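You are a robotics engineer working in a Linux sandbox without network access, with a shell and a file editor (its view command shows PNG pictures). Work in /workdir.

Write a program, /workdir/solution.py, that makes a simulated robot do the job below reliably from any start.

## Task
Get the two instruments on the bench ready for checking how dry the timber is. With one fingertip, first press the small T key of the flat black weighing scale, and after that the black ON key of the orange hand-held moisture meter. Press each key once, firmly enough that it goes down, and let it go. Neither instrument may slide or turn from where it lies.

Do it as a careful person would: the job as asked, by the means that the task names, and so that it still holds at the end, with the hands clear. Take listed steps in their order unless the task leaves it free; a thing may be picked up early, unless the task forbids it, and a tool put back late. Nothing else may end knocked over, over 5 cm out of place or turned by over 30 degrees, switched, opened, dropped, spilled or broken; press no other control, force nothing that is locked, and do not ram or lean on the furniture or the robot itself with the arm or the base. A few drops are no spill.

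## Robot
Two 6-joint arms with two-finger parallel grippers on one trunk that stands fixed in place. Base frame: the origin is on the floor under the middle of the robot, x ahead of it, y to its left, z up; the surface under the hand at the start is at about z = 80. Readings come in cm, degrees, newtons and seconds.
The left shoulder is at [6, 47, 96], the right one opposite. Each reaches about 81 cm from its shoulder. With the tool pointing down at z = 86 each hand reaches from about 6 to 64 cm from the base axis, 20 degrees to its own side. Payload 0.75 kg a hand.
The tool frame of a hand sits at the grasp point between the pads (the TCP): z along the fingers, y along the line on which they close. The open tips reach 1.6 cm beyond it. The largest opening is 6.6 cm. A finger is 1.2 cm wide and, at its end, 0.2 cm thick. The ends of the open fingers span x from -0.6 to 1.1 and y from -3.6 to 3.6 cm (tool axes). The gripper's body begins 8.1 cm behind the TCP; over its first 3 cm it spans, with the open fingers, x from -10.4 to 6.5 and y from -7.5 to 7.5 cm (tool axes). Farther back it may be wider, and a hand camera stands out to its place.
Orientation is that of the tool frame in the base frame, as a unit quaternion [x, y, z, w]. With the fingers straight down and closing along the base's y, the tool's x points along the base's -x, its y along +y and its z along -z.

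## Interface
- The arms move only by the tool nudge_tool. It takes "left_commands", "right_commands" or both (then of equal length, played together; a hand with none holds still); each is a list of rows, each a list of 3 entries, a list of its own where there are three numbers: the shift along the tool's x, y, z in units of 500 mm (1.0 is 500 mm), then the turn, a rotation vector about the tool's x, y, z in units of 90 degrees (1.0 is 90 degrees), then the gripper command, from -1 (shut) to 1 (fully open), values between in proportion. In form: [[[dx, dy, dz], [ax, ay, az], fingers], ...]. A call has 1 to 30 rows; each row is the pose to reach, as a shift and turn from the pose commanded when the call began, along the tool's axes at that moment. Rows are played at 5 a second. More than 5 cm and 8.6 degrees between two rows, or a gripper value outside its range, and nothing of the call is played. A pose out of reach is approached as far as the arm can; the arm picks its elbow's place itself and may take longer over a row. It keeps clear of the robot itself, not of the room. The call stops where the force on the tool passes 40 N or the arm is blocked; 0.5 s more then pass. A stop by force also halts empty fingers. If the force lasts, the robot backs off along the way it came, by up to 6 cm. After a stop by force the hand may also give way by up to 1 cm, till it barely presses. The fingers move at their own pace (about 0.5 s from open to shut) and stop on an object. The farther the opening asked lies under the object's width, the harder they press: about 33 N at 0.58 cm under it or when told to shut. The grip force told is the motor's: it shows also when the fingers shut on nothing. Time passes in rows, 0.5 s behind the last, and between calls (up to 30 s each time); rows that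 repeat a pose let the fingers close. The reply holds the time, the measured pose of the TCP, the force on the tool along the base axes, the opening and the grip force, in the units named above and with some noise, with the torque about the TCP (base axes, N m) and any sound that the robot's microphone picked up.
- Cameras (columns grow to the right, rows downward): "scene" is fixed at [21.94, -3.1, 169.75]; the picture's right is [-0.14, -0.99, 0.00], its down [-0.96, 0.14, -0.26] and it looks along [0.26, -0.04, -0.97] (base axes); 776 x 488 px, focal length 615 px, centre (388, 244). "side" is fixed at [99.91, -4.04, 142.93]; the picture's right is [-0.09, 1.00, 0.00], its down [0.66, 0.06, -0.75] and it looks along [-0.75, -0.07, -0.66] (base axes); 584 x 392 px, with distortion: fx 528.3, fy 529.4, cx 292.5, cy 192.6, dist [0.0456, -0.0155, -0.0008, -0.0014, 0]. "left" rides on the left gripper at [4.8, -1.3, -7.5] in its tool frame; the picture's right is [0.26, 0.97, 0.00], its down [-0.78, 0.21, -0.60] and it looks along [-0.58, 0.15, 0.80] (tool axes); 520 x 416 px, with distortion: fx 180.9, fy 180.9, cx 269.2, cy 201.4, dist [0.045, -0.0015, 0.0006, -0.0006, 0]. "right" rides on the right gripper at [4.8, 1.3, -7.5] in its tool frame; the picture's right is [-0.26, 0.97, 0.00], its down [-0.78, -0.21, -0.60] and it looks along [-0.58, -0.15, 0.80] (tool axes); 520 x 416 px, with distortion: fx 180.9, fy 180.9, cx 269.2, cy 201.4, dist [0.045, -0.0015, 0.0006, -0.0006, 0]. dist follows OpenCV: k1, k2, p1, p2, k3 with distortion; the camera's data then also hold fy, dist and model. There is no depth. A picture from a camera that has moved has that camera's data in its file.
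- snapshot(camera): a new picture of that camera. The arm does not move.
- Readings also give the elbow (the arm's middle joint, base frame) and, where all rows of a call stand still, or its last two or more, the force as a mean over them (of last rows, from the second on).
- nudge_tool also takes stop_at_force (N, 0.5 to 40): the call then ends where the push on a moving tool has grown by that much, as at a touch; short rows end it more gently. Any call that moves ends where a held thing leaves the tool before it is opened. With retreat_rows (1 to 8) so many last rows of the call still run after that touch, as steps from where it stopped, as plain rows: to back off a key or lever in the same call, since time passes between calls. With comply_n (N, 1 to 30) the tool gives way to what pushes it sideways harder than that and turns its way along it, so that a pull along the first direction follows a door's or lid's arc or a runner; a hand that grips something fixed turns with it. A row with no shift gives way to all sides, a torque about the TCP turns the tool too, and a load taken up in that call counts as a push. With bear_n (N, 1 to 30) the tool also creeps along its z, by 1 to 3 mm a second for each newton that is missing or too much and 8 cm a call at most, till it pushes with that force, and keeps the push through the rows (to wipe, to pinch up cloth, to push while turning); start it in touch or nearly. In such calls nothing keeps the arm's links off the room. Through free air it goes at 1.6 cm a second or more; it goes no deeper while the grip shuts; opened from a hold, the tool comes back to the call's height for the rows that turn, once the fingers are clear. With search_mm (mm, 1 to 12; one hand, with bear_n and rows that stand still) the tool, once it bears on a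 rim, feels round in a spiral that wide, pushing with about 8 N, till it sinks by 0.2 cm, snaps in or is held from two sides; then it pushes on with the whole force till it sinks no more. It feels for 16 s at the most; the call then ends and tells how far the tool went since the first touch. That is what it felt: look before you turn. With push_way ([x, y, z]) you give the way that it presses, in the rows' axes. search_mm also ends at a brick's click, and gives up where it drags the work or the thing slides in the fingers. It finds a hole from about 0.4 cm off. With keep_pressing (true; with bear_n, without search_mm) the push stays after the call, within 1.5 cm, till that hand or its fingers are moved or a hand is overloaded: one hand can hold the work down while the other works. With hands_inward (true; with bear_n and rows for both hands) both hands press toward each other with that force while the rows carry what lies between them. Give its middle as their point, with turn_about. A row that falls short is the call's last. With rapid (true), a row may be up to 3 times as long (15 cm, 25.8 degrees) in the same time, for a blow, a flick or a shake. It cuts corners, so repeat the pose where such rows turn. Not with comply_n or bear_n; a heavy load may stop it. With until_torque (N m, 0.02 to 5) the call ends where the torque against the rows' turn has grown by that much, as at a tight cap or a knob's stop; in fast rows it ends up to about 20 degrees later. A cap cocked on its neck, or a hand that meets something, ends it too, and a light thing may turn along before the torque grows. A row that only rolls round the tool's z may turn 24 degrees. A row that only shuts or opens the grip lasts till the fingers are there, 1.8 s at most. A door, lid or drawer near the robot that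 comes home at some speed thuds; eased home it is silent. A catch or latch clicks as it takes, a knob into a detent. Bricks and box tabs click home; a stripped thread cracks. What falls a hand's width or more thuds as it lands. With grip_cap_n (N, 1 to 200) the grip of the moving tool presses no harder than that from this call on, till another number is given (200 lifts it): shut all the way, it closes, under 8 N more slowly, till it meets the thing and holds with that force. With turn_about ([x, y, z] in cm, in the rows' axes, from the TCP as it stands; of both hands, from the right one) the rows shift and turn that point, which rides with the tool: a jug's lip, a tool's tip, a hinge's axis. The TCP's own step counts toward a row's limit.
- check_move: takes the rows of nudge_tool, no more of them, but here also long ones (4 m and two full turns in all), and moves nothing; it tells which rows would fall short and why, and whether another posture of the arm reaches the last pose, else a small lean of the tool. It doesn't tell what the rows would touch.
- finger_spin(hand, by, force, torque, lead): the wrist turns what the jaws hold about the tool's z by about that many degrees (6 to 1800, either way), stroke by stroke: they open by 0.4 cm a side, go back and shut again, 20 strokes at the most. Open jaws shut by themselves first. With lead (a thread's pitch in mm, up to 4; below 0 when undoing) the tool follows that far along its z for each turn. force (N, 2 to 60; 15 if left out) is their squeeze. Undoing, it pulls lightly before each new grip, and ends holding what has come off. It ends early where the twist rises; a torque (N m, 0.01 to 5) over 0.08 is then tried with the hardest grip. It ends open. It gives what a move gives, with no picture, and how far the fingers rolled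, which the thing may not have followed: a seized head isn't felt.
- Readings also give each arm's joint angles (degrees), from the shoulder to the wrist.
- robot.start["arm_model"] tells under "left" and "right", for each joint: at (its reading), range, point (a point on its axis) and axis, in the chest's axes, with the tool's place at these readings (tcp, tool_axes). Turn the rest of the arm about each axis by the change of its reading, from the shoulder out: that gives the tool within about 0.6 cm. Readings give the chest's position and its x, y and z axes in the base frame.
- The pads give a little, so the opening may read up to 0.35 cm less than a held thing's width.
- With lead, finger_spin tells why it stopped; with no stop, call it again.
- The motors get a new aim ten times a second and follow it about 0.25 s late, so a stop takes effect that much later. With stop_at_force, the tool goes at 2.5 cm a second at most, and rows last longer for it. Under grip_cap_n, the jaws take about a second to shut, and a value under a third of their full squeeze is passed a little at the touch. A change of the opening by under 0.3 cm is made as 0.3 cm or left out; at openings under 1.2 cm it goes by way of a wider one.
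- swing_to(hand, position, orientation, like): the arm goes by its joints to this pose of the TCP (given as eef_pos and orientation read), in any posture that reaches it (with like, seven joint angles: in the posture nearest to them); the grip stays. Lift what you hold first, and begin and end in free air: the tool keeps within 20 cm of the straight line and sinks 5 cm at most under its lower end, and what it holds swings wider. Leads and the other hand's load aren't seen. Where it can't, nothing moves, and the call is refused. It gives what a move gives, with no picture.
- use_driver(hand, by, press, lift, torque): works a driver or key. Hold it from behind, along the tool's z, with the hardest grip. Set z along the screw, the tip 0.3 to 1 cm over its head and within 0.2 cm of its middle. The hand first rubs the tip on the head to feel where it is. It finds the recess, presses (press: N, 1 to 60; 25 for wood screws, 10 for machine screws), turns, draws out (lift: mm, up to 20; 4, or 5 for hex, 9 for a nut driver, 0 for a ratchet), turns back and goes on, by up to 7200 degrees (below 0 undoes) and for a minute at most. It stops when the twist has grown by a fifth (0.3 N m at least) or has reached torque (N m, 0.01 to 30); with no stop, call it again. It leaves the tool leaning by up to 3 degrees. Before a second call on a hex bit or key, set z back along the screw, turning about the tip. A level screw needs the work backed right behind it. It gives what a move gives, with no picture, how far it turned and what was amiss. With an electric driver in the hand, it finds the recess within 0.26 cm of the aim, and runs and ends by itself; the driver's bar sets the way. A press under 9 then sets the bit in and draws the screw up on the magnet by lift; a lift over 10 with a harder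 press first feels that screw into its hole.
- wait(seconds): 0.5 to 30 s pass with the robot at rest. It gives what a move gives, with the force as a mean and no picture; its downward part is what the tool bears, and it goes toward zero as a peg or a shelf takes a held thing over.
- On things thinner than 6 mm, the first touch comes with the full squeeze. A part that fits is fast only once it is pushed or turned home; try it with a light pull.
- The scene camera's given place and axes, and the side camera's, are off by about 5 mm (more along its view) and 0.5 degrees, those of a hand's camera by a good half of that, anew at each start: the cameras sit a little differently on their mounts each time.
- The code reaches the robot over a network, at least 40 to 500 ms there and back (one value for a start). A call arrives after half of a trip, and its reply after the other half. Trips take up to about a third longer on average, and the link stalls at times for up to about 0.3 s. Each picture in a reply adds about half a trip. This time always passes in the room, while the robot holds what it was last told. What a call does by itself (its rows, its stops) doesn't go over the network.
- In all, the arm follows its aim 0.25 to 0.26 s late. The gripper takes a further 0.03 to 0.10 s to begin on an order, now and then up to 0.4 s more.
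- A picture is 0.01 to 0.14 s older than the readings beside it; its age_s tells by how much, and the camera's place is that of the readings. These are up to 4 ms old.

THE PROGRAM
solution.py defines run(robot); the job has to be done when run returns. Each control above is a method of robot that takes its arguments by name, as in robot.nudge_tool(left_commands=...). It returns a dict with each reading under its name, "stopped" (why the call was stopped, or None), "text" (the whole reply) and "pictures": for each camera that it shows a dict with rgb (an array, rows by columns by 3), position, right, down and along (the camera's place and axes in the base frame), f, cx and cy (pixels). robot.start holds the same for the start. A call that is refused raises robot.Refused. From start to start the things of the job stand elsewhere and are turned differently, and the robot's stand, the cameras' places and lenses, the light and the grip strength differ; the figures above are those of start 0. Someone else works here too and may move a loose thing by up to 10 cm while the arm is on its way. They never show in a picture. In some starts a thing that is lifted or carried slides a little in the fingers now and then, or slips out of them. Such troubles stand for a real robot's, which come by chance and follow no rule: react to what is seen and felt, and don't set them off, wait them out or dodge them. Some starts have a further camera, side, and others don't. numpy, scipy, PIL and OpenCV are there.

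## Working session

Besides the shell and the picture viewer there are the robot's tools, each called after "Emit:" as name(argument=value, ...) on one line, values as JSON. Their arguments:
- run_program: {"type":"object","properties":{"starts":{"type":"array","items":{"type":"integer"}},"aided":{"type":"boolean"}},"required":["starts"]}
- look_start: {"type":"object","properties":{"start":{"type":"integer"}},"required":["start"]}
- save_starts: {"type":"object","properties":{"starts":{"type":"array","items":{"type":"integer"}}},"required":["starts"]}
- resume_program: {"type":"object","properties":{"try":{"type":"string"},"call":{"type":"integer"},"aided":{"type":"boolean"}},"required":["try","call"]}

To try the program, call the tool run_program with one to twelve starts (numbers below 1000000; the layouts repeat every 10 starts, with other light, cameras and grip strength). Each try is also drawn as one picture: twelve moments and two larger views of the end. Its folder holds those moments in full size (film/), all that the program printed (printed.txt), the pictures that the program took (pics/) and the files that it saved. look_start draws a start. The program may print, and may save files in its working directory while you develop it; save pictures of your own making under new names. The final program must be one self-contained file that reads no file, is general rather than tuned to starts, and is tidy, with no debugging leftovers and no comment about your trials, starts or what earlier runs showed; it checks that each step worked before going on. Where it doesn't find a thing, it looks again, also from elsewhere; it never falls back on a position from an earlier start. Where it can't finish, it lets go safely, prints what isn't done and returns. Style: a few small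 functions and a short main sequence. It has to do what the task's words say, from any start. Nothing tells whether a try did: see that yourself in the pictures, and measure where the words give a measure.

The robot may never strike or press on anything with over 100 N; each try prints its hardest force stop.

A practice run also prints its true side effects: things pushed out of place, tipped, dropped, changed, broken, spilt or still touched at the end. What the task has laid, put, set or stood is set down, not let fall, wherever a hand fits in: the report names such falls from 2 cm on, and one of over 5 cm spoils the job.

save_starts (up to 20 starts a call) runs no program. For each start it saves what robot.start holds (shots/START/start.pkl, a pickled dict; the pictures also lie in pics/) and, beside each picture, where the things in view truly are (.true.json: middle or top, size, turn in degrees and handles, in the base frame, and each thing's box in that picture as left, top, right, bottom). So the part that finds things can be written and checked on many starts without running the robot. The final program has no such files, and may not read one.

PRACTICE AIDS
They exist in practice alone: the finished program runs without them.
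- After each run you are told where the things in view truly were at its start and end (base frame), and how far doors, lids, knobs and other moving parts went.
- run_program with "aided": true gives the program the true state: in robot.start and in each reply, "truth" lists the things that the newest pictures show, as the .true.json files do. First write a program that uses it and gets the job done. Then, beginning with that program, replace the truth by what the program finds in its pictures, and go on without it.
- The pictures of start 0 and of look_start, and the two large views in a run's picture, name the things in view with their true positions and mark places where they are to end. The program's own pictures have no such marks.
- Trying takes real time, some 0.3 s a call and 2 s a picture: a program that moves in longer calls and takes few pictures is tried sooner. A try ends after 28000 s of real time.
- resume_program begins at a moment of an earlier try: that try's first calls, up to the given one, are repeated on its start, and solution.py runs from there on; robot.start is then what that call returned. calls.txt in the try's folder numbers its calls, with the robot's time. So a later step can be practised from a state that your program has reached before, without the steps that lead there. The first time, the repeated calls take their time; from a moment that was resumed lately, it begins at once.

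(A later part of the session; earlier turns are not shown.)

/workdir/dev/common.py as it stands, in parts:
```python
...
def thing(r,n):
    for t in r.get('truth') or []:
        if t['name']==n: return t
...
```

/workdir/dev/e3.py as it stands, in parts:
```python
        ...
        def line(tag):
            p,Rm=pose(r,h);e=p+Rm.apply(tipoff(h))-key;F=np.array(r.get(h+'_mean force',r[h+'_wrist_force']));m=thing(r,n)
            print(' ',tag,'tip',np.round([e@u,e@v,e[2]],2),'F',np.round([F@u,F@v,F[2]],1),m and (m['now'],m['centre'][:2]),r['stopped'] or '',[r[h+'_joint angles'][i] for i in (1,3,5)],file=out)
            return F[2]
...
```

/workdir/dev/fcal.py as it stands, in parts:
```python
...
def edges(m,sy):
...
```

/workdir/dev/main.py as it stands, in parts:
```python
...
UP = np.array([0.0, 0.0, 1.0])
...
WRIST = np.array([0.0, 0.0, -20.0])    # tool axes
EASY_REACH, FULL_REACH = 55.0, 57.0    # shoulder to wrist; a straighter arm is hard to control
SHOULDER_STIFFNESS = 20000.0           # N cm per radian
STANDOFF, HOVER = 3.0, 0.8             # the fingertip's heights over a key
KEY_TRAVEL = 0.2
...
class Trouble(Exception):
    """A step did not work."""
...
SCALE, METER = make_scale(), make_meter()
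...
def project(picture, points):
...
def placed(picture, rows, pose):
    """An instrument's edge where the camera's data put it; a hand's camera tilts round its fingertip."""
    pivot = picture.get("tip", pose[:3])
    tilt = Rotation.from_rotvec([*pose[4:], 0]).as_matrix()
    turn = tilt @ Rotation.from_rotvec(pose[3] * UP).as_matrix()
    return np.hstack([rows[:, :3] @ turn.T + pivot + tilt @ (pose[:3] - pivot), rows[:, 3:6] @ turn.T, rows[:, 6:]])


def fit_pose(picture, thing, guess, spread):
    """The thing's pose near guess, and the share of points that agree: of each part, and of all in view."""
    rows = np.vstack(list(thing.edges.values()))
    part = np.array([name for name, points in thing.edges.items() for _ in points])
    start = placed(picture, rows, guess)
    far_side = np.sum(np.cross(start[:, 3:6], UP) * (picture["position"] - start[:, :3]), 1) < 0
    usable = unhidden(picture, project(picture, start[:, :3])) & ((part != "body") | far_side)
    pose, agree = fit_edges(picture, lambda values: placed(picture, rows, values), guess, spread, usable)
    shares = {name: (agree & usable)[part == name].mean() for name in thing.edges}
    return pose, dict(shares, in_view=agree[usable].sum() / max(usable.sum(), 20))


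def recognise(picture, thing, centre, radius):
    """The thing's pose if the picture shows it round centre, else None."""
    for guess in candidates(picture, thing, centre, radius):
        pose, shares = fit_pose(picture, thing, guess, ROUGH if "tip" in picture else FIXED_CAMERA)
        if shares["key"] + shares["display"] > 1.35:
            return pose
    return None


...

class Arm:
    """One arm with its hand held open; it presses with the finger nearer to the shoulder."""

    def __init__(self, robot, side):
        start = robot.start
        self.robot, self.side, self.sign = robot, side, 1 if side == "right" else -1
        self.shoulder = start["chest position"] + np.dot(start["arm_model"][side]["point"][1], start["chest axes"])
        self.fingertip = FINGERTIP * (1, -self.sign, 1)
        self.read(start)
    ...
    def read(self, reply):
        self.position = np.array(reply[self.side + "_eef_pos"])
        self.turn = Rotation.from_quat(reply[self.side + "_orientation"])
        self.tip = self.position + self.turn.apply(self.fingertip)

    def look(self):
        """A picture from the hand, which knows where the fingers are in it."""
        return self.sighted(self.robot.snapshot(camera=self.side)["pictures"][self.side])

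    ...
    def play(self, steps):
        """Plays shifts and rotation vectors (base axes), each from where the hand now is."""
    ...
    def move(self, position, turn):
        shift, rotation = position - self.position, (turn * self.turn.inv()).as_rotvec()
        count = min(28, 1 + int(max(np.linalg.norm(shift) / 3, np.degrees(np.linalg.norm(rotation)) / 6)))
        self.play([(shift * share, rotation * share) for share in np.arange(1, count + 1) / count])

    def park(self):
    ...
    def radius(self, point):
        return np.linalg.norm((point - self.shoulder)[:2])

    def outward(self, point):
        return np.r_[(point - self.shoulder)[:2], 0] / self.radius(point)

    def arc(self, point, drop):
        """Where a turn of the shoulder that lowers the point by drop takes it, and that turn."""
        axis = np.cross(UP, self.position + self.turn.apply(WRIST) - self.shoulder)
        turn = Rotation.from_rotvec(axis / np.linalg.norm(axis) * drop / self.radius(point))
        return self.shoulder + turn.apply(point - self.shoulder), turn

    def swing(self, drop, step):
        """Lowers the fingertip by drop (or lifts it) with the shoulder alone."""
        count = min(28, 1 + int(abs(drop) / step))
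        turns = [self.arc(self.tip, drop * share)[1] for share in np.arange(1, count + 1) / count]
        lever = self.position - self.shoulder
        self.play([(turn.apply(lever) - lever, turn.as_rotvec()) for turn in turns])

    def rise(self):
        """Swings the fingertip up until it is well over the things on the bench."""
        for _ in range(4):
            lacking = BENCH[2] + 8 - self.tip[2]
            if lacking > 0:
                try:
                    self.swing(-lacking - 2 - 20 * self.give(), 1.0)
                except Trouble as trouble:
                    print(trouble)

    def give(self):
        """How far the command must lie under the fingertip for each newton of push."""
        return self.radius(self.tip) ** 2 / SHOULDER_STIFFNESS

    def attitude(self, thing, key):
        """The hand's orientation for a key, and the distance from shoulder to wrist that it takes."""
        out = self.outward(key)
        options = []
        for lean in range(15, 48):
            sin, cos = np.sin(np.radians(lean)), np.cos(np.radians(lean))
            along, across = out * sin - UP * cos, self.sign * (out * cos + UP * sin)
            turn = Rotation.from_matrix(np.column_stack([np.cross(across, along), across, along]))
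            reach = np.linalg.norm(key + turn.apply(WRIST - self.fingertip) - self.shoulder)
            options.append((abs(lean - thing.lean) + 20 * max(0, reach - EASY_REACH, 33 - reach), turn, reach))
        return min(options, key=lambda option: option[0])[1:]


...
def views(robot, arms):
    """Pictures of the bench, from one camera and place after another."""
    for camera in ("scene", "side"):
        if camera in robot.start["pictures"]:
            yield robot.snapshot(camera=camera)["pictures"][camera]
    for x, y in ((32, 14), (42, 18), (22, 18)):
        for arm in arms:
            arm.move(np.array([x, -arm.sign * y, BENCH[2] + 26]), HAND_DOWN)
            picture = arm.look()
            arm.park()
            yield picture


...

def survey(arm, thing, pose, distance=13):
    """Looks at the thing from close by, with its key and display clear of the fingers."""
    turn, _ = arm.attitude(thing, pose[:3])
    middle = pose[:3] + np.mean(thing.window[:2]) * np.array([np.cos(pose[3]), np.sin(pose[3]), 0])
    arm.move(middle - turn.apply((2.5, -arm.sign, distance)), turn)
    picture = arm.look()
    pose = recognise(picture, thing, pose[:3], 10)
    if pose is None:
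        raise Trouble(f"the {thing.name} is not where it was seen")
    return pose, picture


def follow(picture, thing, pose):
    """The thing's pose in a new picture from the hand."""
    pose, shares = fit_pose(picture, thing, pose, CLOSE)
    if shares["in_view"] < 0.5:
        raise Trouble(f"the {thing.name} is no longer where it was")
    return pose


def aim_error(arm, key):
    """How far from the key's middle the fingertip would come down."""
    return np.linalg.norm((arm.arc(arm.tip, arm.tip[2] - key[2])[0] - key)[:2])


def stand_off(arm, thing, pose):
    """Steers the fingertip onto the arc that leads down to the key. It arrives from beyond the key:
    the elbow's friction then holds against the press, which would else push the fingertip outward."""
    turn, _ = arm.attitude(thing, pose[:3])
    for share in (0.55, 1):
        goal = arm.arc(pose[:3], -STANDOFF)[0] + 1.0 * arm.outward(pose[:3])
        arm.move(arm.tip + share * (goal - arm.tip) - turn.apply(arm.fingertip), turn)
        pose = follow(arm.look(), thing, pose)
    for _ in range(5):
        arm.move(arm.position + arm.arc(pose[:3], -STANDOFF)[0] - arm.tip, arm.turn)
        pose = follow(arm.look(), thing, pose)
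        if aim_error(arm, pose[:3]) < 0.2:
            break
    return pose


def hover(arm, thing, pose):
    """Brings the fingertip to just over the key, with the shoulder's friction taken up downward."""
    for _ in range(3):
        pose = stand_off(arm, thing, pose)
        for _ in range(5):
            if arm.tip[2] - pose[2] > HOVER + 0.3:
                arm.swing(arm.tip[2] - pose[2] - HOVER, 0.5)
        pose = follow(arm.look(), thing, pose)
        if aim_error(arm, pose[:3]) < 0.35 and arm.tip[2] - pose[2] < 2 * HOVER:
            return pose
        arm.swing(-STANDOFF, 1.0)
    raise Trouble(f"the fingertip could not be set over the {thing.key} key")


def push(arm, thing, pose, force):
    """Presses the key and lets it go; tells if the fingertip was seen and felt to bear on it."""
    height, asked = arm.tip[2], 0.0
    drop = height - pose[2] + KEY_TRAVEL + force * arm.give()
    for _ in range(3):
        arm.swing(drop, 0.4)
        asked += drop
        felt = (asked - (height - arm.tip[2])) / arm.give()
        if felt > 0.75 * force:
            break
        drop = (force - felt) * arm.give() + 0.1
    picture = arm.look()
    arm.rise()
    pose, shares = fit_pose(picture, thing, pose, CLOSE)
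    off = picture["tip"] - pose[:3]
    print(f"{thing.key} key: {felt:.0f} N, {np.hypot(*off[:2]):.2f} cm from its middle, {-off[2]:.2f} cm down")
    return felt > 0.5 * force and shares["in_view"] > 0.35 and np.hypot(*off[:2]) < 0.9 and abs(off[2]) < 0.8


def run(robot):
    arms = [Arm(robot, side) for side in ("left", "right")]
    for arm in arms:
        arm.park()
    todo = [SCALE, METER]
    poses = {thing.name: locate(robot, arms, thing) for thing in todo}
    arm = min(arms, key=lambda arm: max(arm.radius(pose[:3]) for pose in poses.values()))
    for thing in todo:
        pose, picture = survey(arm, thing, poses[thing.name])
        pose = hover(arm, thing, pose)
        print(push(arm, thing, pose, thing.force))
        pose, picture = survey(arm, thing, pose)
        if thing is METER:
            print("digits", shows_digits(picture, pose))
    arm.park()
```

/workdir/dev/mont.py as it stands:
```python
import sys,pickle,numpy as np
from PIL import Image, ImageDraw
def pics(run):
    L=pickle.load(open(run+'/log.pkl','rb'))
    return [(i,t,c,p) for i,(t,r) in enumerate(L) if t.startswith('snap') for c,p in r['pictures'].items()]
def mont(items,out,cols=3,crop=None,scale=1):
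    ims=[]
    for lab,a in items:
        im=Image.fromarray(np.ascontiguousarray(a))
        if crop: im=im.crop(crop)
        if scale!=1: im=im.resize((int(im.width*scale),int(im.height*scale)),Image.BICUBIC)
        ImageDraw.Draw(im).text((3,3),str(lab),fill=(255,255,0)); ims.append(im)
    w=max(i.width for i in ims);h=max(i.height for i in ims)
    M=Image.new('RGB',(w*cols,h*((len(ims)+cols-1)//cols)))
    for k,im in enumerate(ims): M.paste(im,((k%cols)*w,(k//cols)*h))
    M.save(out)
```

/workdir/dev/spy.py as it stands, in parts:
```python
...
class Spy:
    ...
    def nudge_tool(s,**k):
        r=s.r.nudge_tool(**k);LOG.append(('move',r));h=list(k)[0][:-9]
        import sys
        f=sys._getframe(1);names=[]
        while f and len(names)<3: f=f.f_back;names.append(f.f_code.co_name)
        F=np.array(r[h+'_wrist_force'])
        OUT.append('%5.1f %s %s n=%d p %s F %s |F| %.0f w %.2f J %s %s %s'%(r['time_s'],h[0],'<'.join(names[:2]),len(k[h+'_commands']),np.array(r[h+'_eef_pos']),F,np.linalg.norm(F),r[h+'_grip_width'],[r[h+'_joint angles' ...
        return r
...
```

```bash
cd /workdir && python3 - <<'E'
s=open('dev/main.py').read()
old=s[s.index('def stand_off'):s.index('def push')]
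new='''def stand_off(arm, thing, pose):
    """Brings the fingertip over the key and a little beyond it, so that the elbow bends last:
    its friction then holds against the press, which would else push the fingertip outward."""
    turn, reach = arm.attitude(thing, pose[:3])
    beyond = np.clip(FULL_REACH - reach, 0, 0.9) * arm.outward(pose[:3])
    for share in (0.55, 1):
        goal = arm.arc(pose[:3], -STANDOFF) + beyond
        arm.move(arm.tip + share * (goal - arm.tip) - turn.apply(arm.fingertip), turn)
        pose = follow(arm.look(), thing, pose)
    return pose


def hover(arm, thing, pose):
    """Steers the fingertip onto the arc that leads to the key, and down it to just over the key."""
    for _ in range(16):
        height, error = arm.tip[2] - pose[2], aim_error(arm, pose[:3])
        if error < (0.2 if height > 2 else 0.35):
            if height < HOVER + 0.3:
                return pose
            arm.swing(height - HOVER, 0.5)
        elif height > 1.2 + 2.5 * error:
            arm.steer(pose[:3])
        else:
            arm.swing(-3, 1.0)
        pose = follow(arm.look(), thing, pose)
    raise Trouble(f"the fingertip could not be set over the {thing.key} key")


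'''
s=s.replace(old,new)
old=s[s.index('    def arc(self'):s.index('    def rise')]
new='''    def arc(self, point, drop):
        """Where a turn of the shoulder that lowers the point by drop takes it."""
        return self.shoulder + Rotation.from_rotvec(self.hinge * drop / self.radius(point)).apply(point - self.shoulder)

    def swing(self, drop, step):
        """Lowers the fingertip by drop (or lifts it) with the shoulder alone."""
        lever, rotation = self.position - self.shoulder, self.hinge * drop / self.radius(self.tip)
        self.play([(Rotation.from_rotvec(rotation * share).apply(lever) - lever, rotation * share)
                   for share in shares(abs(drop) / step)])

    def steer(self, key):
        """Moves the fingertip onto the key's arc with the elbow and the arm's base alone."""
        have, want = self.tip - self.shoulder, key - self.shoulder
        gain = np.cross(self.hinge, self.tip - self.elbow) @ have / np.linalg.norm(have)
        bend = Rotation.from_rotvec(self.hinge * (np.linalg.norm(want) - np.linalg.norm(have)) / gain)
        slew = Rotation.from_rotvec(np.cross(self.outward(self.tip), self.outward(key)))
        bent = self.elbow + bend.apply(self.position - self.elbow)
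        self.move(self.shoulder + slew.apply(bent - self.shoulder), slew * bend * self.turn)

'''
s=s.replace(old,new)
s=s.replace('''        self.tip = self.position + self.turn.apply(self.fingertip)
''','''        self.tip = self.position + self.turn.apply(self.fingertip)
        self.elbow = np.array(reply[self.side + "_elbow"])
        self.hinge = np.cross(UP, self.outward(self.position + self.turn.apply(WRIST)))  # of shoulder and elbow
''')
s=s.replace('''        count = min(28, 1 + int(max(np.linalg.norm(shift) / 3, np.degrees(np.linalg.norm(rotation)) / 6)))
        self.play([(shift * share, rotation * share) for share in np.arange(1, count + 1) / count])
''','''        rows = max(np.linalg.norm(shift) / 3, np.degrees(np.linalg.norm(rotation)) / 6)
        self.play([(shift * share, rotation * share) for share in shares(rows)])
''')
s=s.replace('''class Arm:''','''def shares(rows):
    """Even shares of a move, about that many, up to what one call takes."""
    count = min(28, 1 + int(rows))
    return np.arange(1, count + 1) / count


class Arm:''')
s=s.replace("arm.arc(arm.tip, arm.tip[2] - key[2])[0] - key","arm.arc(arm.tip, arm.tip[2] - key[2]) - key")
s=s.replace("STANDOFF, HOVER = 3.0, 0.8","STANDOFF, HOVER = 5.0, 0.8")
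s=s.replace("pose = hover(arm, thing, pose)","pose = hover(arm, thing, stand_off(arm, thing, pose))")
s=s.replace("max(arm.radius(pose[:3]) for pose in poses.values())","max(arm.radius(poses[SCALE.name][:3]), arm.radius(poses[METER.name][:3]) + 4)")
s=s.replace('shares = {name','agreed = {name').replace('dict(shares, in_view','dict(agreed, in_view').replace('pose, shares = fit_pose','pose, agreed = fit_pose').replace('shares["','agreed["')
open('dev/main.py','w').write(s)
E
cat dev/main.py dev/spy.py > solution.py && python3 -c "import solution"
```

```text
(no output)
```

Emit:
run_program(starts=[0,8,3,9], aided=true)

```text
start 0: the program ran to its end; ended at 50 s after 39 calls; force stops 0; side effects: none; picture: runs/009_start0/film.png
truly, at the start (base frame, cm): kitchen scale tare button middle [56.5, -23.6, 81.9], slid to -0.0 (shut 0.0, open 0.2); meter power button middle [46.0, 8.2, 82.3], slid to -0.0 (shut 0.0, open 0.2); kitchen scale middle [51.0, -15.0, 80.9], turned 0.0 degrees; moisture meter middle [44.0, 4.6, 81.1], turned -119.0 degrees; paint brush middle [56.5, -34.0, 80.7], turned -88.0 degrees; medium sanding block middle [67.9, 10.0, 81.3], turned -5.0 degrees; coarse sanding block middle [67.5, 18.5, 81.3], turned -3.0 degrees; wax tin lid middle [64.0, -38.0, 83.2], turned -90.0 degrees; wax tin middle [64.0, -38.0, 81.7], turned -90.0 degrees; fine sanding block middle [68.3, 1.5, 81.3], turned -1.0 degrees; oak bowl middle [73.0, -22.0, 82.9], turned -90.0 degrees
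truly, at the end (base frame, cm): kitchen scale tare button middle [56.5, -23.6, 81.9], slid to -0.0 (shut 0.0, open 0.2); meter power button middle [46.1, 8.3, 82.3], slid to -0.0 (shut 0.0, open 0.2); kitchen scale middle [51.0, -15.0, 80.9], turned 0.0 degrees; moisture meter middle [44.1, 4.6, 81.1], turned -119.0 degrees; paint brush middle [56.5, -34.0, 80.7], turned -88.0 degrees; wax tin lid middle [64.0, -38.0, 83.2], turned -90.0 degrees; parting tool middle [58.2, 67.0, 81.7], turned 89.0 degrees; wax tin middle [64.0, -38.0, 81.7], turned -90.0 degrees; bowl gouge middle [65.8, 54.0, 81.7], turned 91.0 degrees
truly, parts that move: kitchen scale tare button slides from 0 (shut) to 2 (open) mm: -0 at the start, -0 to 2 on the way, -0 at the end; meter power button slides from 0 (shut) to 2 (open) mm: -0 at the start, -0 to 1.5 on the way, -0 at the end
T key: 12 N, 0.07 cm from its middle, 0.26 cm down
True
ON key: 9 N, 0.13 cm from its middle, 0.36 cm down
True
digits True

start 8: the program ran to its end; ended at 64 s after 38 calls; force stops 2, the hardest at 40 N; side effects: none; picture: runs/009_start8/film.png
truly, at the start (base frame, cm): kitchen scale tare button middle [35.7, -16.2, 81.9], slid to -0.0 (shut 0.0, open 0.2); meter power button middle [34.0, 18.2, 82.3], slid to -0.0 (shut 0.0, open 0.2); kitchen scale middle [32.9, -6.4, 80.9], turned -17.0 degrees; moisture meter middle [35.4, 22.1, 81.1], turned 71.0 degrees; paint brush middle [51.5, -24.0, 80.7], turned -88.0 degrees; wax tin lid middle [59.0, -28.0, 83.2], turned -90.0 degrees; wax tin middle [59.0, -28.0, 81.7], turned -90.0 degrees; oak bowl middle [68.0, -12.0, 82.9], turned -90.0 degrees; medium sanding block middle [62.9, 20.0, 81.3], turned -5.0 degrees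; fine sanding block middle [63.3, 11.5, 81.3], turned -1.0 degrees; coarse sanding block middle [62.5, 28.5, 81.3], turned -3.0 degrees
truly, at the end (base frame, cm): kitchen scale tare button middle [35.7, -16.2, 81.9], slid to -0.0 (shut 0.0, open 0.2); meter power button middle [34.1, 18.2, 82.3], slid to -0.0 (shut 0.0, open 0.2); kitchen scale middle [32.9, -6.4, 80.9], turned -17.0 degrees; moisture meter middle [35.4, 22.1, 81.1], turned 71.0 degrees; paint brush middle [51.5, -24.0, 80.7], turned -88.0 degrees; wax tin lid middle [59.0, -28.0, 83.2], turned -90.0 degrees; wax tin middle [59.0, -28.0, 81.7], turned -90.0 degrees; bowl gouge middle [60.9, 64.0, 81.7], turned 91.0 degrees; coarse sanding block middle [62.5, 28.5, 81.3], turned -3.0 degrees; parting tool middle [53.2, 77.0, 81.7], turned 89.0 degrees
truly, parts that move: kitchen scale tare button slides from 0 (shut) to 2 (open) mm: -0 at the start, -0 to 2 on the way, -0 at the end; meter power button slides from 0 (shut) to 2 (open) mm: -0 at the start, -0 to 1.5 on the way, -0 at the end
the left arm was stopped (stopped in row 12 (left hand): the force on the tool passed its limit at 40 N (the readings are from after the stop); the commanded pose is now the measured one)
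the left arm was stopped (stopped in row 10 (left hand): the force on the tool passed its limit at 40 N (the readings are from after the stop); the commanded pose is now the measured one)
T key: 12 N, 0.32 cm from its middle, 0.16 cm down
True
ON key: 10 N, 0.18 cm from its middle, 0.13 cm down
True
digits True

start 3: the program ran to its end; ended at 54 s after 39 calls; force stops 0; side effects: none; picture: runs/009_start3/film.png
truly, at the start (base frame, cm): kitchen scale tare button middle [28.0, -16.6, 81.9], slid to -0.0 (shut 0.0, open 0.2); meter power button middle [37.7, 4.1, 82.3], slid to -0.0 (shut 0.0, open 0.2); kitchen scale middle [36.5, -10.9, 80.9], turned -89.0 degrees; moisture meter middle [35.2, 7.5, 81.1], turned 126.0 degrees; paint brush middle [51.5, -29.0, 80.7], turned -88.0 degrees; fine sanding block middle [63.3, 6.5, 81.3], turned -1.0 degrees; medium sanding block middle [62.9, 15.0, 81.3], turned -5.0 degrees; wax tin lid middle [59.0, -33.0, 83.2], turned -90.0 degrees; wax tin middle [59.0, -33.0, 81.7], turned -90.0 degrees; coarse sanding block middle [62.5, 23.5, 81.3], turned -3.0 degrees; felt buffer middle [73.5, 11.0, 82.4], turned -90.0 degrees; oak bowl middle [68.0, -17.0, 82.9], turned -90.0 degrees; wax stick middle [71.5, 23.0, 81.0], turned -82.0 degrees; felt wax block middle [70.0, -32.5, 81.1]
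truly, at the end (base frame, cm): kitchen scale tare button middle [28.0, -16.6, 81.9], slid to -0.0 (shut 0.0, open 0.2); meter power button middle [37.6, 4.2, 82.3], slid to -0.0 (shut 0.0, open 0.2); kitchen scale middle [36.5, -10.9, 80.9], turned -89.0 degrees; moisture meter middle [35.2, 7.5, 81.1], turned 126.0 degrees; paint brush middle [51.5, -29.0, 80.7], turned -88.0 degrees; wax tin lid middle [59.0, -33.0, 83.2], turned -90.0 degrees; wax tin middle [59.0, -33.0, 81.7], turned -90.0 degrees; bowl gouge middle [60.8, 59.0, 81.7], turned 91.0 degrees; parting tool middle [53.1, 72.0, 81.7], turned 89.0 degrees
truly, parts that move: kitchen scale tare button slides from 0 (shut) to 2 (open) mm: -0 at the start, -0 to 2 on the way, -0 at the end; meter power button slides from 0 (shut) to 2 (open) mm: -0 at the start, -0 to 1.5 on the way, -0 at the end
T key: 13 N, 0.19 cm from its middle, 0.14 cm down
True
ON key: 10 N, 0.18 cm from its middle, 0.07 cm down
True
digits True

start 9: the program ran to its end; ended at 65 s after 37 calls; force stops 0; side effects: none; picture: runs/009_start9/film.png
truly, at the start (base frame, cm): kitchen scale tare button middle [51.5, -23.6, 81.9], slid to -0.0 (shut 0.0, open 0.2); meter power button middle [38.3, 11.6, 82.3], slid to -0.0 (shut 0.0, open 0.2); kitchen scale middle [46.0, -15.0, 80.9], turned 0.0 degrees; moisture meter middle [34.3, 10.6, 81.1], turned -165.0 degrees; paint brush middle [51.5, -34.0, 80.7], turned -88.0 degrees; wax tin lid middle [59.0, -38.0, 83.2], turned -90.0 degrees; wax tin middle [59.0, -38.0, 81.7], turned -90.0 degrees; oak bowl middle [68.0, -22.0, 82.9], turned -90.0 degrees; medium sanding block middle [62.9, 10.0, 81.3], turned -5.0 degrees; felt wax block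 middle [70.0, -37.5, 81.1]; coarse sanding block middle [62.5, 18.5, 81.3], turned -3.0 degrees; fine sanding block middle [63.3, 1.5, 81.3], turned -1.0 degrees; wax stick middle [71.5, 18.0, 81.0], turned -82.0 degrees
truly, at the end (base frame, cm): kitchen scale tare button middle [51.5, -23.6, 81.9], slid to -0.0 (shut 0.0, open 0.2); meter power button middle [38.4, 11.8, 82.3], slid to -0.0 (shut 0.0, open 0.2); kitchen scale middle [46.0, -15.0, 80.9], turned 0.0 degrees; moisture meter middle [34.4, 10.7, 81.1], turned -165.0 degrees; paint brush middle [51.5, -34.0, 80.7], turned -88.0 degrees; wax tin lid middle [59.0, -38.0, 83.2], turned -90.0 degrees; parting tool middle [53.2, 67.0, 81.7], turned 89.0 degrees; wax tin middle [59.0, -38.0, 81.7], turned -90.0 degrees; bowl gouge middle [60.8, 54.0, 81.7], turned 91.0 degrees; skew scraper middle [66.8, 57.0, 81.8], turned 88.0 degrees
truly, parts that move: kitchen scale tare button slides from 0 (shut) to 2 (open) mm: -0 at the start, -0 to 2 on the way, -0 at the end; meter power button slides from 0 (shut) to 2 (open) mm: -0 at the start, -0 to 1.5 on the way, -0 at the end
T key: 12 N, 0.27 cm from its middle, 0.18 cm down
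True
ON key: 9 N, 0.21 cm from its middle, 0.14 cm down
True
digits True
```

```bash
cd /workdir && python3 dev/jt.py 30 runs/009_start8 | cut -c1-125; python3 dev/jt.py 10 runs/009_start9 runs/009_start0 | grep -v -e survey -e park | cut -c1-125; grep "fit.*T pose" runs/009_start8/steps.txt | cut -c9-150
```

```text
runs/009_start8
move<park          yaw  -0.1 sh   0.1 el  -4.4 wr  -2.3 | J    4.0 -21.9 112.6  90.0 | dist 25.12 lat 1.64 z 104.10 |F| 15 [[
move<park          yaw   0.2 sh  -0.2 el  -4.3 wr  -3.1 | J    4.1 -21.7 112.3  89.9 | dist 25.27 lat -1.47 z 104.16 |F| 14 [
move<survey        yaw   0.7 sh  -0.2 el   4.5 wr   2.6 | J   65.3  28.4  91.7  13.5 | dist 59.32 lat -66.92 z 87.04 |F| 18 [
move<stand_off     yaw   0.5 sh   0.8 el   5.7 wr   3.1 | J   65.6  40.5  70.2  22.0 | dist 66.16 lat -75.35 z 87.06 |F| 26 [
move<stand_off     yaw  -0.0 sh   2.5 el   6.5 wr   4.8 | J   65.6  56.0  40.6  36.6 | dist 71.90 lat -82.25 z 87.10 |F| 37 [
move<steer         yaw  -0.1 sh   1.6 el   5.2 wr   4.0 | J   64.7  56.3  40.5  37.1 | dist 71.76 lat -81.07 z 86.64 |F| 31 [
swing<hover        yaw  -0.7 sh   0.7 el   3.3 wr   2.7 | J   64.6  59.5  40.4  36.9 | dist 71.83 lat -80.40 z 82.79 |F| 22 [
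swing<push         yaw   0.1 sh  -9.5 el  -2.4 wr   1.5 | J   64.6  60.6  40.0  36.9 | dist 71.93 lat -80.21 z 81.75 |F| 28 [
swing<rise         yaw  -0.2 sh   1.4 el   3.8 wr   3.0 | J   64.6  57.4  39.7  37.4 | dist 71.87 lat -80.93 z 85.85 |F| 22 [
swing<rise         yaw  -0.2 sh  -2.6 el  -2.7 wr  -1.4 | J   64.6  53.1  39.9  37.1 | dist 71.93 lat -81.64 z 91.04 |F| 9 [[
move<survey        yaw   1.1 sh   1.9 el  -4.0 wr  -1.8 | J   65.1  27.4  94.9  12.2 | dist 58.19 lat -65.49 z 86.20 |F| 21 [
move<survey        yaw  -0.1 sh   0.1 el  -5.0 wr  -3.4 | J   36.1  -6.6 121.3  44.9 | dist 34.26 lat -23.13 z 92.58 |F| 17 [
move<stand_off     yaw   0.7 sh   0.9 el   5.2 wr   3.1 | J   41.8   2.4 115.6  41.9 | dist 38.25 lat -28.19 z 90.17 |F| 14 [
move<stand_off     yaw   0.1 sh   0.8 el   5.2 wr   3.2 | J   45.1  13.1 106.6  40.2 | dist 43.55 lat -33.96 z 87.50 |F| 15 [
move<steer         yaw   0.2 sh  -3.1 el  -3.7 wr  -1.0 | J   45.1  13.2 107.3  40.0 | dist 43.32 lat -33.75 z 87.16 |F| 9 [[
move<steer         yaw   0.1 sh  -2.9 el  -3.5 wr  -1.1 | J   45.1  13.2 108.3  39.9 | dist 42.78 lat -33.22 z 86.60 |F| 8 [[
swing<hover        yaw   0.4 sh  -2.0 el  -1.7 wr  -0.3 | J   45.1  18.1 108.3  39.9 | dist 42.78 lat -32.45 z 83.04 |F| 5 [[
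swing<push         yaw   0.7 sh  -5.9 el  -3.3 wr   0.3 | J   45.1  19.3 108.4  39.8 | dist 42.82 lat -32.21 z 82.16 |F| 16 [
swing<rise         yaw   0.2 sh   2.4 el  -0.6 wr  -1.3 | J   45.2   9.3 108.4  40.1 | dist 42.70 lat -33.63 z 89.43 |F| 11 [
move<survey        yaw  -0.1 sh   0.4 el  -4.6 wr  -3.3 | J   34.0  -7.3 122.3  44.3 | dist 33.87 lat -21.27 z 92.50 |F| 17 [
move<park          yaw   0.1 sh   2.2 el   2.7 wr  -0.6 | J    3.2 -22.0 112.8  90.4 | dist 24.89 lat 1.80 z 104.02 |F| 11 [[
runs/009_start9
move<stand_off     yaw   1.0 sh   0.9 el   5.4 wr   2.9 | J   61.0  36.3  73.7  28.0 | dist 63.08 lat 66.95 z 87.95 |F| 22 [[
move<stand_off     yaw   0.3 sh   2.5 el   6.5 wr   4.5 | J   60.3  50.9  48.5  38.8 | dist 68.98 lat 72.43 z 86.92 |F| 31 [[
move<steer         yaw   0.4 sh  -0.7 el   0.7 wr   0.6 | J   60.3  50.9  51.5  38.4 | dist 68.19 lat 71.23 z 84.91 |F| 8 [[3
swing<hover        yaw   0.3 sh  -0.2 el   2.6 wr   2.2 | J   60.3  52.5  51.5  38.4 | dist 68.14 lat 70.85 z 83.09 |F| 16 [[
swing<push         yaw   0.1 sh  -5.7 el   0.4 wr   2.1 | J   60.2  53.9  50.8  38.5 | dist 68.38 lat 70.70 z 81.91 |F| 25 [[
swing<rise         yaw   1.0 sh   6.1 el   3.6 wr   0.8 | J   60.2  47.5  50.6  39.2 | dist 68.22 lat 71.83 z 89.39 |F| 10 [[
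runs/009_start0
move<stand_off     yaw  -1.2 sh   0.5 el   4.6 wr   2.4 | J   51.7  35.0  77.4  22.6 | dist 63.10 lat 57.22 z 88.00 |F| 19 [[
move<stand_off     yaw   0.2 sh   1.2 el   5.1 wr   3.6 | J   52.8  51.5  49.2  34.4 | dist 70.03 lat 64.45 z 86.66 |F| 27 [[
move<steer         yaw  -0.4 sh  -3.6 el  -2.6 wr  -1.2 | J   53.0  51.8  50.6  34.8 | dist 69.48 lat 63.96 z 85.23 |F| 5 [[4
move<steer         yaw   0.3 sh  -1.8 el  -0.2 wr   0.2 | J   53.0  51.9  51.3  34.9 | dist 69.24 lat 63.67 z 84.51 |F| 6 [[4
swing<hover        yaw  -0.6 sh  -4.4 el  -3.4 wr  -1.2 | J   53.0  53.2  51.8  34.6 | dist 69.14 lat 63.26 z 82.75 |F| 8 [[4
swing<push         yaw  -0.5 sh  -7.6 el  -2.2 wr   0.7 | J   53.1  54.4  51.2  34.9 | dist 69.23 lat 63.08 z 81.59 |F| 19 [[
swing<rise         yaw   0.1 sh   0.4 el  -4.9 wr  -3.8 | J   53.1  47.8  51.4  35.0 | dist 69.15 lat 64.09 z 89.43 |F| 31 [[
fit[4] T pose [ 35.84 -17.85  81.26] yaw 343.5 tilt [-0.8  0.2] d [ 0.29 -0.05 -0.84] tip-key  1.00 1.00 0.70 1.00
fit[9] T pose [ 34.24 -17.26  82.07] yaw 338.3 tilt [ 1.2 -5.2] d [-0.74  0.4   0.81] tip-key [-3.81 10.95  4.97] 1.00 1.00 0.52 0.99
fit[12] T pose [ 34.89 -17.03  82.02] yaw 339.0 tilt [ 1.3 -5.7] d [ 0.65  0.23 -0.05] tip-key [-2.07  4.21  5.04] 1.00 1.00 0.47 1.00
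fit[15] T pose [ 35.42 -16.86  81.94] yaw 339.5 tilt [ 1.6 -6.1] d [ 0.53  0.17 -0.08] tip-key [-0.46 -1.35  5.16] 0.75 0.66 0.12 0.96
fit[18] T pose [ 35.39 -16.78  81.89] yaw 339.6 tilt [ 1.6 -6.1] d [-0.03  0.08 -0.05] tip-key [ 0.36 -0.86  4.75] 1.00 0.66 0.13 1.00
fit[21] T pose [ 35.43 -16.7   81.96] yaw 339.3 tilt [ 1.3 -5.8] d [0.04 0.08 0.06] tip-key [ 0.13 -0.41  0.83] 0.00 0.62 0.35 1.00
fit[26] T pose [ 35.42 -16.72  81.91] yaw 339.2 tilt [ 1.  -5.9] d [-0.01 -0.02 -0.04] tip-key [ 0.17 -0.27 -0.16] 0.00 0.61 0.35 1.00
fit[29] T pose [ 34.16 -17.27  82.08] yaw 338.2 tilt [ 1.1 -5.1] d [-0.43 -0.21  0.12] tip-key [-4.29 12.11  4.12] 1.00 1.00 0.54 0.99
```

```bash
cd /workdir && python3 - <<'E'
s=open('dev/main.py').read()
old=s[s.index('def stand_off'):s.index('def hover')]
new='''def stand_off(arm, thing, pose):
    """Brings the fingertip over the key, with a look on the way."""
    turn, _ = arm.attitude(thing, pose[:3])
    for share in (0.55, 1):
        goal = arm.arc(pose[:3], -STANDOFF)
        arm.move(arm.tip + share * (goal - arm.tip) - turn.apply(arm.fingertip), turn)
        pose = follow(arm.look(), thing, pose)
    return pose


'''
s=s.replace(old,new)
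old=s[s.index('    def swing(self'):s.index('    def rise')]
new='''    def flex(self, slew, dip, bend, rows):
        """Turns the arm's base, its shoulder and its elbow by these angles; the wrist stays as it is."""
        steps = []
        for share in shares(rows):
            fore = Rotation.from_rotvec(self.hinge * bend * share)
            upper = Rotation.from_rotvec(UP * slew * share) * Rotation.from_rotvec(self.hinge * dip * share)
            lever = upper.apply(self.elbow - self.shoulder + fore.apply(self.position - self.elbow))
            steps.append((self.shoulder + lever - self.position, (upper * fore).as_rotvec()))
        self.play(steps)

    def swing(self, drop, step, load=0.0):
        """Lowers the fingertip by drop (or lifts it) with the shoulder; the elbow braces for the load."""
        bend = load * (self.radius(self.tip) - self.radius(self.elbow)) / JOINT_STIFFNESS
        self.flex(0, drop / self.radius(self.tip), bend, abs(drop) / step)

    def steer(self, key):
        """Moves the fingertip onto the key's arc. The shoulder stays: reversed, it would let the hand sag."""
        have, want = np.linalg.norm(self.tip - self.shoulder), np.linalg.norm(key - self.shoulder)
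        gain = np.cross(self.hinge, self.tip - self.elbow) @ (self.tip - self.shoulder) / have
        self.flex(np.cross(self.outward(self.tip), self.outward(key))[2], 0, (want - have) / gain, 2)

'''
s=s.replace(old,new)
s=s.replace('SHOULDER_STIFFNESS = 20000.0 ','JOINT_STIFFNESS = 20000.0    ').replace('SHOULDER_STIFFNESS','JOINT_STIFFNESS')
s=s.replace("EASY_REACH, FULL_REACH = 55.0, 57.0","EASY_REACH, FULL_REACH = 52.5, 56.2").replace("range(15, 48)","range(15, 52)")
s=s.replace("STANDOFF, HOVER = 5.0, 0.8","STANDOFF, HOVER = 4.0, 0.8")
old=s[s.index('    height, asked = arm.tip[2], 0.0'):s.index('    picture = arm.look()\n    arm.rise()')]
new='''    height, asked, felt = arm.tip[2], 0.0, 0.0
    for gap in (height - pose[2] + KEY_TRAVEL, 0.1, 0.1):
        drop = gap + (force - felt) * arm.give()
        arm.swing(drop, 0.4, force - felt)
        asked += drop
        felt = (asked - (height - arm.tip[2])) / arm.give()
        if felt > 0.75 * force:
            break
'''
s=s.replace(old,new)
s=s.replace("def survey(arm, thing, pose, distance=13):","def survey(arm, thing, pose, height=9.0):")
s=s.replace("    arm.move(middle - turn.apply((2.5, -arm.sign, distance)), turn)\n","""    line = turn.apply((2.2, 2.5 * arm.sign, 13))  # from the fingertip
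    arm.move(middle + line * height / line[2] - turn.apply(arm.fingertip), turn)
""")
open('dev/main.py','w').write(s)
E
sed -i 's/while f and len(names)<3/while f and len(names)<4/; s/names\[:2\])/[n for n in names if n!="flex"][:2])/' dev/spy.py
cat dev/main.py dev/spy.py > solution.py && python3 -c "import solution"
```

```text
(no output)
```

Emit:
run_program(starts=[0,8,3,9], aided=true)

```text
start 0: the program ran to its end; ended at 31 s after 21 calls; force stops 0; side effects: none; picture: runs/010_start0/film.png
truly, at the start (base frame, cm): kitchen scale tare button middle [56.5, -23.6, 81.9], slid to -0.0 (shut 0.0, open 0.2); meter power button middle [46.0, 8.2, 82.3], slid to -0.0 (shut 0.0, open 0.2); kitchen scale middle [51.0, -15.0, 80.9], turned 0.0 degrees; moisture meter middle [44.0, 4.6, 81.1], turned -119.0 degrees; paint brush middle [56.5, -34.0, 80.7], turned -88.0 degrees; medium sanding block middle [67.9, 10.0, 81.3], turned -5.0 degrees; coarse sanding block middle [67.5, 18.5, 81.3], turned -3.0 degrees; wax tin lid middle [64.0, -38.0, 83.2], turned -90.0 degrees; wax tin middle [64.0, -38.0, 81.7], turned -90.0 degrees; fine sanding block middle [68.3, 1.5, 81.3], turned -1.0 degrees; oak bowl middle [73.0, -22.0, 82.9], turned -90.0 degrees
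truly, at the end (base frame, cm): kitchen scale tare button middle [56.5, -23.6, 81.9], slid to -0.0 (shut 0.0, open 0.2); meter power button middle [46.0, 8.2, 82.3], slid to -0.0 (shut 0.0, open 0.2); kitchen scale middle [51.0, -15.0, 80.9], turned 0.0 degrees; moisture meter middle [44.0, 4.6, 81.1], turned -119.0 degrees; fine sanding block middle [68.3, 1.5, 81.3], turned -1.0 degrees; medium sanding block middle [67.9, 10.0, 81.3], turned -5.0 degrees; coarse sanding block middle [67.5, 18.5, 81.3], turned -3.0 degrees; felt buffer middle [78.5, 6.0, 82.4], turned -90.0 degrees; oak bowl middle [73.0, -22.0, 82.9], turned -90.0 degrees; wax stick middle [76.5, 18.0, 81.0], turned -82.0 degrees; paint brush middle [56.5, -34.0, 80.7], turned -88.0 degrees; parting tool middle [58.2, 67.0, 81.7], turned 89.0 degrees; bowl gouge middle [65.8, 54.0, 81.7], turned 91.0 degrees
truly, parts that move: kitchen scale tare button slides from 0 (shut) to 2 (open) mm: -0 at the start, -0 to 2 on the way, -0 at the end; meter power button slides from 0 (shut) to 2 (open) mm: -0 at the start, -0 to -0 on the way, -0 at the end
T key: 12 N, 0.20 cm from its middle, 0.22 cm down
True
Traceback (most recent call last):
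  File "solution.py", line 523, in run
    try: _run(Spy(robot))
         ~~~~^^^^^^^^^^^^
  File "solution.py", line 487, in run
    pose = hover(arm, thing, stand_off(arm, thing, pose))
                             ~~~~~~~~~^^^^^^^^^^^^^^^^^^
  File "solution.py", line 440, in stand_off
    pose = follow(arm.look(), thing, pose)
  File "solution.py", line 425, in follow
    raise Trouble(f"the {thing.name} is no longer where it was")
<run_path>.Trouble: the moisture meter is no longer where it was

start 8: the program ran to its end; ended at 20 s after 10 calls; force stops 0; side effects: none; picture: runs/010_start8/film.png
truly, at the start (base frame, cm): kitchen scale tare button middle [35.7, -16.2, 81.9], slid to -0.0 (shut 0.0, open 0.2); meter power button middle [34.0, 18.2, 82.3], slid to -0.0 (shut 0.0, open 0.2); kitchen scale middle [32.9, -6.4, 80.9], turned -17.0 degrees; moisture meter middle [35.4, 22.1, 81.1], turned 71.0 degrees; paint brush middle [51.5, -24.0, 80.7], turned -88.0 degrees; wax tin lid middle [59.0, -28.0, 83.2], turned -90.0 degrees; wax tin middle [59.0, -28.0, 81.7], turned -90.0 degrees; oak bowl middle [68.0, -12.0, 82.9], turned -90.0 degrees; medium sanding block middle [62.9, 20.0, 81.3], turned -5.0 degrees; fine sanding block middle [63.3, 11.5, 81.3], turned -1.0 degrees; coarse sanding block middle [62.5, 28.5, 81.3], turned -3.0 degrees
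truly, at the end (base frame, cm): kitchen scale tare button middle [35.7, -16.2, 81.9], slid to -0.0 (shut 0.0, open 0.2); meter power button middle [34.0, 18.2, 82.3], slid to -0.0 (shut 0.0, open 0.2); kitchen scale middle [32.9, -6.4, 80.9], turned -17.0 degrees; moisture meter middle [35.4, 22.1, 81.1], turned 71.0 degrees; paint brush middle [51.5, -24.0, 80.7], turned -88.0 degrees; wax tin lid middle [59.0, -28.0, 83.2], turned -90.0 degrees; wax tin middle [59.0, -28.0, 81.7], turned -90.0 degrees; oak bowl middle [68.0, -12.0, 82.9], turned -90.0 degrees; felt wax block middle [70.0, -27.5, 81.1]; fine sanding block middle [63.3, 11.5, 81.3], turned -1.0 degrees
truly, parts that move: kitchen scale tare button slides from 0 (shut) to 2 (open) mm: -0 at the start, -0 to -0 on the way, -0 at the end; meter power button slides from 0 (shut) to 2 (open) mm: -0 at the start, -0 to -0 on the way, -0 at the end
Traceback (most recent call last):
  File "solution.py", line 523, in run
    try: _run(Spy(robot))
         ~~~~^^^^^^^^^^^^
  File "solution.py", line 487, in run
    pose = hover(arm, thing, stand_off(arm, thing, pose))
                             ~~~~~~~~~^^^^^^^^^^^^^^^^^^
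  File "solution.py", line 440, in stand_off
    pose = follow(arm.look(), thing, pose)
  File "solution.py", line 425, in follow
    raise Trouble(f"the {thing.name} is no longer where it was")
<run_path>.Trouble: the scale is no longer where it was

start 3: the program ran to its end; ended at 58 s after 41 calls; force stops 0; side effects: none; picture: runs/010_start3/film.png
truly, at the start (base frame, cm): kitchen scale tare button middle [28.0, -16.6, 81.9], slid to -0.0 (shut 0.0, open 0.2); meter power button middle [37.7, 4.1, 82.3], slid to -0.0 (shut 0.0, open 0.2); kitchen scale middle [36.5, -10.9, 80.9], turned -89.0 degrees; moisture meter middle [35.2, 7.5, 81.1], turned 126.0 degrees; paint brush middle [51.5, -29.0, 80.7], turned -88.0 degrees; fine sanding block middle [63.3, 6.5, 81.3], turned -1.0 degrees; medium sanding block middle [62.9, 15.0, 81.3], turned -5.0 degrees; wax tin lid middle [59.0, -33.0, 83.2], turned -90.0 degrees; wax tin middle [59.0, -33.0, 81.7], turned -90.0 degrees; coarse sanding block middle [62.5, 23.5, 81.3], turned -3.0 degrees; felt buffer middle [73.5, 11.0, 82.4], turned -90.0 degrees; oak bowl middle [68.0, -17.0, 82.9], turned -90.0 degrees; wax stick middle [71.5, 23.0, 81.0], turned -82.0 degrees; felt wax block middle [70.0, -32.5, 81.1]
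truly, at the end (base frame, cm): kitchen scale tare button middle [28.0, -16.6, 81.9], slid to -0.0 (shut 0.0, open 0.2); meter power button middle [37.7, 4.1, 82.3], slid to -0.0 (shut 0.0, open 0.2); kitchen scale middle [36.5, -10.9, 80.9], turned -88.0 degrees; moisture meter middle [35.3, 7.5, 81.1], turned 126.0 degrees; paint brush middle [51.5, -29.0, 80.7], turned -88.0 degrees; wax tin lid middle [59.0, -33.0, 83.2], turned -90.0 degrees; wax tin middle [59.0, -33.0, 81.7], turned -90.0 degrees; bowl gouge middle [60.8, 59.0, 81.7], turned 91.0 degrees; parting tool middle [53.1, 72.0, 81.7], turned 89.0 degrees
truly, parts that move: kitchen scale tare button slides from 0 (shut) to 2 (open) mm: -0 at the start, -0 to 2 on the way, -0 at the end; meter power button slides from 0 (shut) to 2 (open) mm: -0 at the start, -0 to 1.5 on the way, -0 at the end
T key: 13 N, 0.33 cm from its middle, 0.17 cm down
True
ON key: 10 N, 0.23 cm from its middle, 0.10 cm down
True
digits True

start 9: the program ran to its end; ended at 60 s after 31 calls; force stops 0; side effects: none; picture: runs/010_start9/film.png
truly, at the start (base frame, cm): kitchen scale tare button middle [51.5, -23.6, 81.9], slid to -0.0 (shut 0.0, open 0.2); meter power button middle [38.3, 11.6, 82.3], slid to -0.0 (shut 0.0, open 0.2); kitchen scale middle [46.0, -15.0, 80.9], turned 0.0 degrees; moisture meter middle [34.3, 10.6, 81.1], turned -165.0 degrees; paint brush middle [51.5, -34.0, 80.7], turned -88.0 degrees; wax tin lid middle [59.0, -38.0, 83.2], turned -90.0 degrees; wax tin middle [59.0, -38.0, 81.7], turned -90.0 degrees; oak bowl middle [68.0, -22.0, 82.9], turned -90.0 degrees; medium sanding block middle [62.9, 10.0, 81.3], turned -5.0 degrees; felt wax block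 middle [70.0, -37.5, 81.1]; coarse sanding block middle [62.5, 18.5, 81.3], turned -3.0 degrees; fine sanding block middle [63.3, 1.5, 81.3], turned -1.0 degrees; wax stick middle [71.5, 18.0, 81.0], turned -82.0 degrees
truly, at the end (base frame, cm): kitchen scale tare button middle [51.5, -23.6, 81.9], slid to -0.0 (shut 0.0, open 0.2); meter power button middle [38.3, 11.6, 82.3], slid to -0.0 (shut 0.0, open 0.2); kitchen scale middle [46.0, -15.0, 80.9], turned 0.0 degrees; moisture meter middle [34.3, 10.5, 81.1], turned -165.0 degrees; paint brush middle [51.5, -34.0, 80.7], turned -88.0 degrees; wax tin lid middle [59.0, -38.0, 83.2], turned -90.0 degrees; parting tool middle [53.2, 67.0, 81.7], turned 89.0 degrees; wax tin middle [59.0, -38.0, 81.7], turned -90.0 degrees; bowl gouge middle [60.8, 54.0, 81.7], turned 91.0 degrees; skew scraper middle [66.8, 57.0, 81.8], turned 88.0 degrees
truly, parts that move: kitchen scale tare button slides from 0 (shut) to 2 (open) mm: -0 at the start, -0 to 2 on the way, -0 at the end; meter power button slides from 0 (shut) to 2 (open) mm: -0 at the start, -0 to 1.5 on the way, -0 at the end
T key: 12 N, 0.31 cm from its middle, 0.21 cm down
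True
ON key: 9 N, 0.13 cm from its middle, 0.18 cm down
True
digits True
```

```bash
cd /workdir && tail -5 runs/010_start0/steps.txt | cut -c1-150; tail -4 runs/010_start8/steps.txt | cut -c1-150; python3 dev/jt.py 7 runs/010_start9 runs/010_start3 | grep -v -e survey -e park | cut -c1-125
cat > dev/ov.py <<'E'
import sys,pickle,numpy as np,cv2
sys.path.insert(0,'dev')
import main as M
from mont import mont
def overlay(f,pose=None,k=2):
    T=M.SCALE if f['thing']=='scale' else M.METER;p=f['picture']
    im=cv2.resize(p['rgb'],None,fx=k,fy=k,interpolation=cv2.INTER_CUBIC)
    rows=np.vstack(list(T.edges.values()))
    for ps,c in ((f['guess'],(255,0,255)),(f['pose'] if pose is None else pose,(0,255,0))):
        for x in M.project(p,M.placed(p,rows,ps)[:,:3]): cv2.circle(im,tuple(int(v) for v in (x+.5)*k),1,c,-1)
    if 'tip' in p: cv2.circle(im,tuple(int(v) for v in (M.project(p,p['tip'])+.5)*k),3,(255,255,0),-1)
    return im
if __name__=='__main__':
    items=[]
    for a in sys.argv[1:]:
        run,ids=a.split(':');L=pickle.load(open('runs/'+run+'/log.pkl','rb'))
        F=[i for i,(t,r) in enumerate(L) if t=='fit']
        for i in map(int,ids.split(',')):
            i=F[i] if i<0 else i
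            items.append((run+' %d'%i,overlay(L[i][1])[:480,100:800]))
    mont(items,'m.png',2)
E
python3 dev/ov.py 010_start0:-2,-1 010_start8:-2,-1
```

```text
        fit[25] T pose [ 56.63 -24.27  81.46] yaw -0.6 tilt [-0.2  3. ] d [ 0.94 -0.06 -0.08] tip-key [-11.06  -5.42   9.82] 1.00 1.00 0.36 0.95
 28.5 r move<survey n=9 p [ 37.42 -10.54  96.11] F [-8.  -8.   2.9] |F| 12 w 6.60 J [3.7, 120.9, 6.2]  [(-0.0, [56.5, -23.6]), (-0.0, [46.0, 8.2])]
        fit[28] ON pose [45.72  7.88 82.01] yaw 242.3 tilt [-0.4  2.6] d [ 1.24  1.14 -0.68] tip-key [ -9.07 -19.03  10.34] 1.00 1.00 0.96 0.98
 30.7 r move<stand_off n=6 p [43.02  0.17 92.51] F [-10.6 -11.    1.6] |F| 15 w 6.60 J [26.2, 94.2, 8.9]  [(-0.0, [56.5, -23.6]), (-0.0, [46.0, 8.2])]
        fit[31] ON pose [46.04  7.49 81.83] yaw 241.7 tilt [-1.7  2.3] d [ 0.32 -0.38 -0.17] tip-key [-3.86 -7.93  6.93] 0.19 0.57 0.28 0.36
 16.8 l move<stand_off n=5 p [ 32.15 -10.62  91.83] F [-8.1 20.1  0.6] |F| 22 w 6.60 J [32.3, 85.3, 10.9]  [(-0.0, [35.7, -16.2]), (-0.0, [34.0, 18.2]
        fit[12] T pose [ 34.51 -17.15  82.  ] yaw 338.9 tilt [ 1.2 -5.9] d [ 0.77  0.22 -0.06] tip-key [-3.03  7.27  6.07] 1.00 1.00 0.49 1.00
 19.1 l move<stand_off n=4 p [ 35.47 -18.68  89.78] F [-12.2  29.7   0.3] |F| 32 w 6.60 J [52.3, 51.6, 25.3]  [(-0.0, [35.7, -16.2]), (-0.0, [34.0, 18
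        fit[15] T pose [ 34.48 -17.07  81.94] yaw 339.3 tilt [ 1.3 -5.8] d [-0.03  0.09 -0.06] tip-key [ 0.31 -0.82  4.09] 0.17 0.01 0.01 0.07
runs/010_start9
move<stand_off     yaw   0.2 sh   0.1 el   4.6 wr   2.0 | J   60.3  26.4  93.1  11.3 | dist 59.26 lat 62.35 z 88.73 |F| 18 [[
move<stand_off     yaw  -0.1 sh   0.5 el   5.1 wr   2.8 | J   60.5  44.8  65.4  21.0 | dist 68.17 lat 71.57 z 85.94 |F| 26 [[
swing<hover        yaw  -0.8 sh  -0.2 el   3.3 wr   2.1 | J   60.5  47.6  65.2  21.1 | dist 68.23 lat 71.07 z 82.68 |F| 18 [[
swing<push         yaw  -0.4 sh -10.1 el  -5.8 wr  -1.5 | J   60.5  48.3  65.3  21.0 | dist 68.24 lat 70.82 z 81.84 |F| 16 [[
swing<rise         yaw  -0.9 sh   3.6 el  -0.2 wr  -0.6 | J   60.5  41.9  65.5  21.7 | dist 67.98 lat 71.73 z 89.03 |F| 14 [[
runs/010_start3
move<stand_off     yaw   0.7 sh   1.7 el   5.8 wr   3.3 | J   58.8  31.7  75.9  42.5 | dist 57.60 lat 58.80 z 88.88 |F| 20 [[
move<stand_off     yaw   0.7 sh   1.7 el   5.9 wr   3.7 | J   57.6  40.5  65.8  43.8 | dist 61.33 lat 61.16 z 86.07 |F| 23 [[
swing<hover        yaw   0.3 sh   1.6 el   5.9 wr   3.7 | J   57.5  43.6  65.5  44.0 | dist 61.37 lat 60.48 z 83.02 |F| 24 [[
swing<push         yaw  -0.0 sh -11.2 el  -7.5 wr  -1.8 | J   57.5  44.7  65.0  44.4 | dist 61.43 lat 60.36 z 82.07 |F| 19 [[
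swing<rise         yaw   0.2 sh  -0.4 el  -5.0 wr  -3.5 | J   57.5  37.5  65.3  45.0 | dist 61.11 lat 61.23 z 89.45 |F| 23 [[
```

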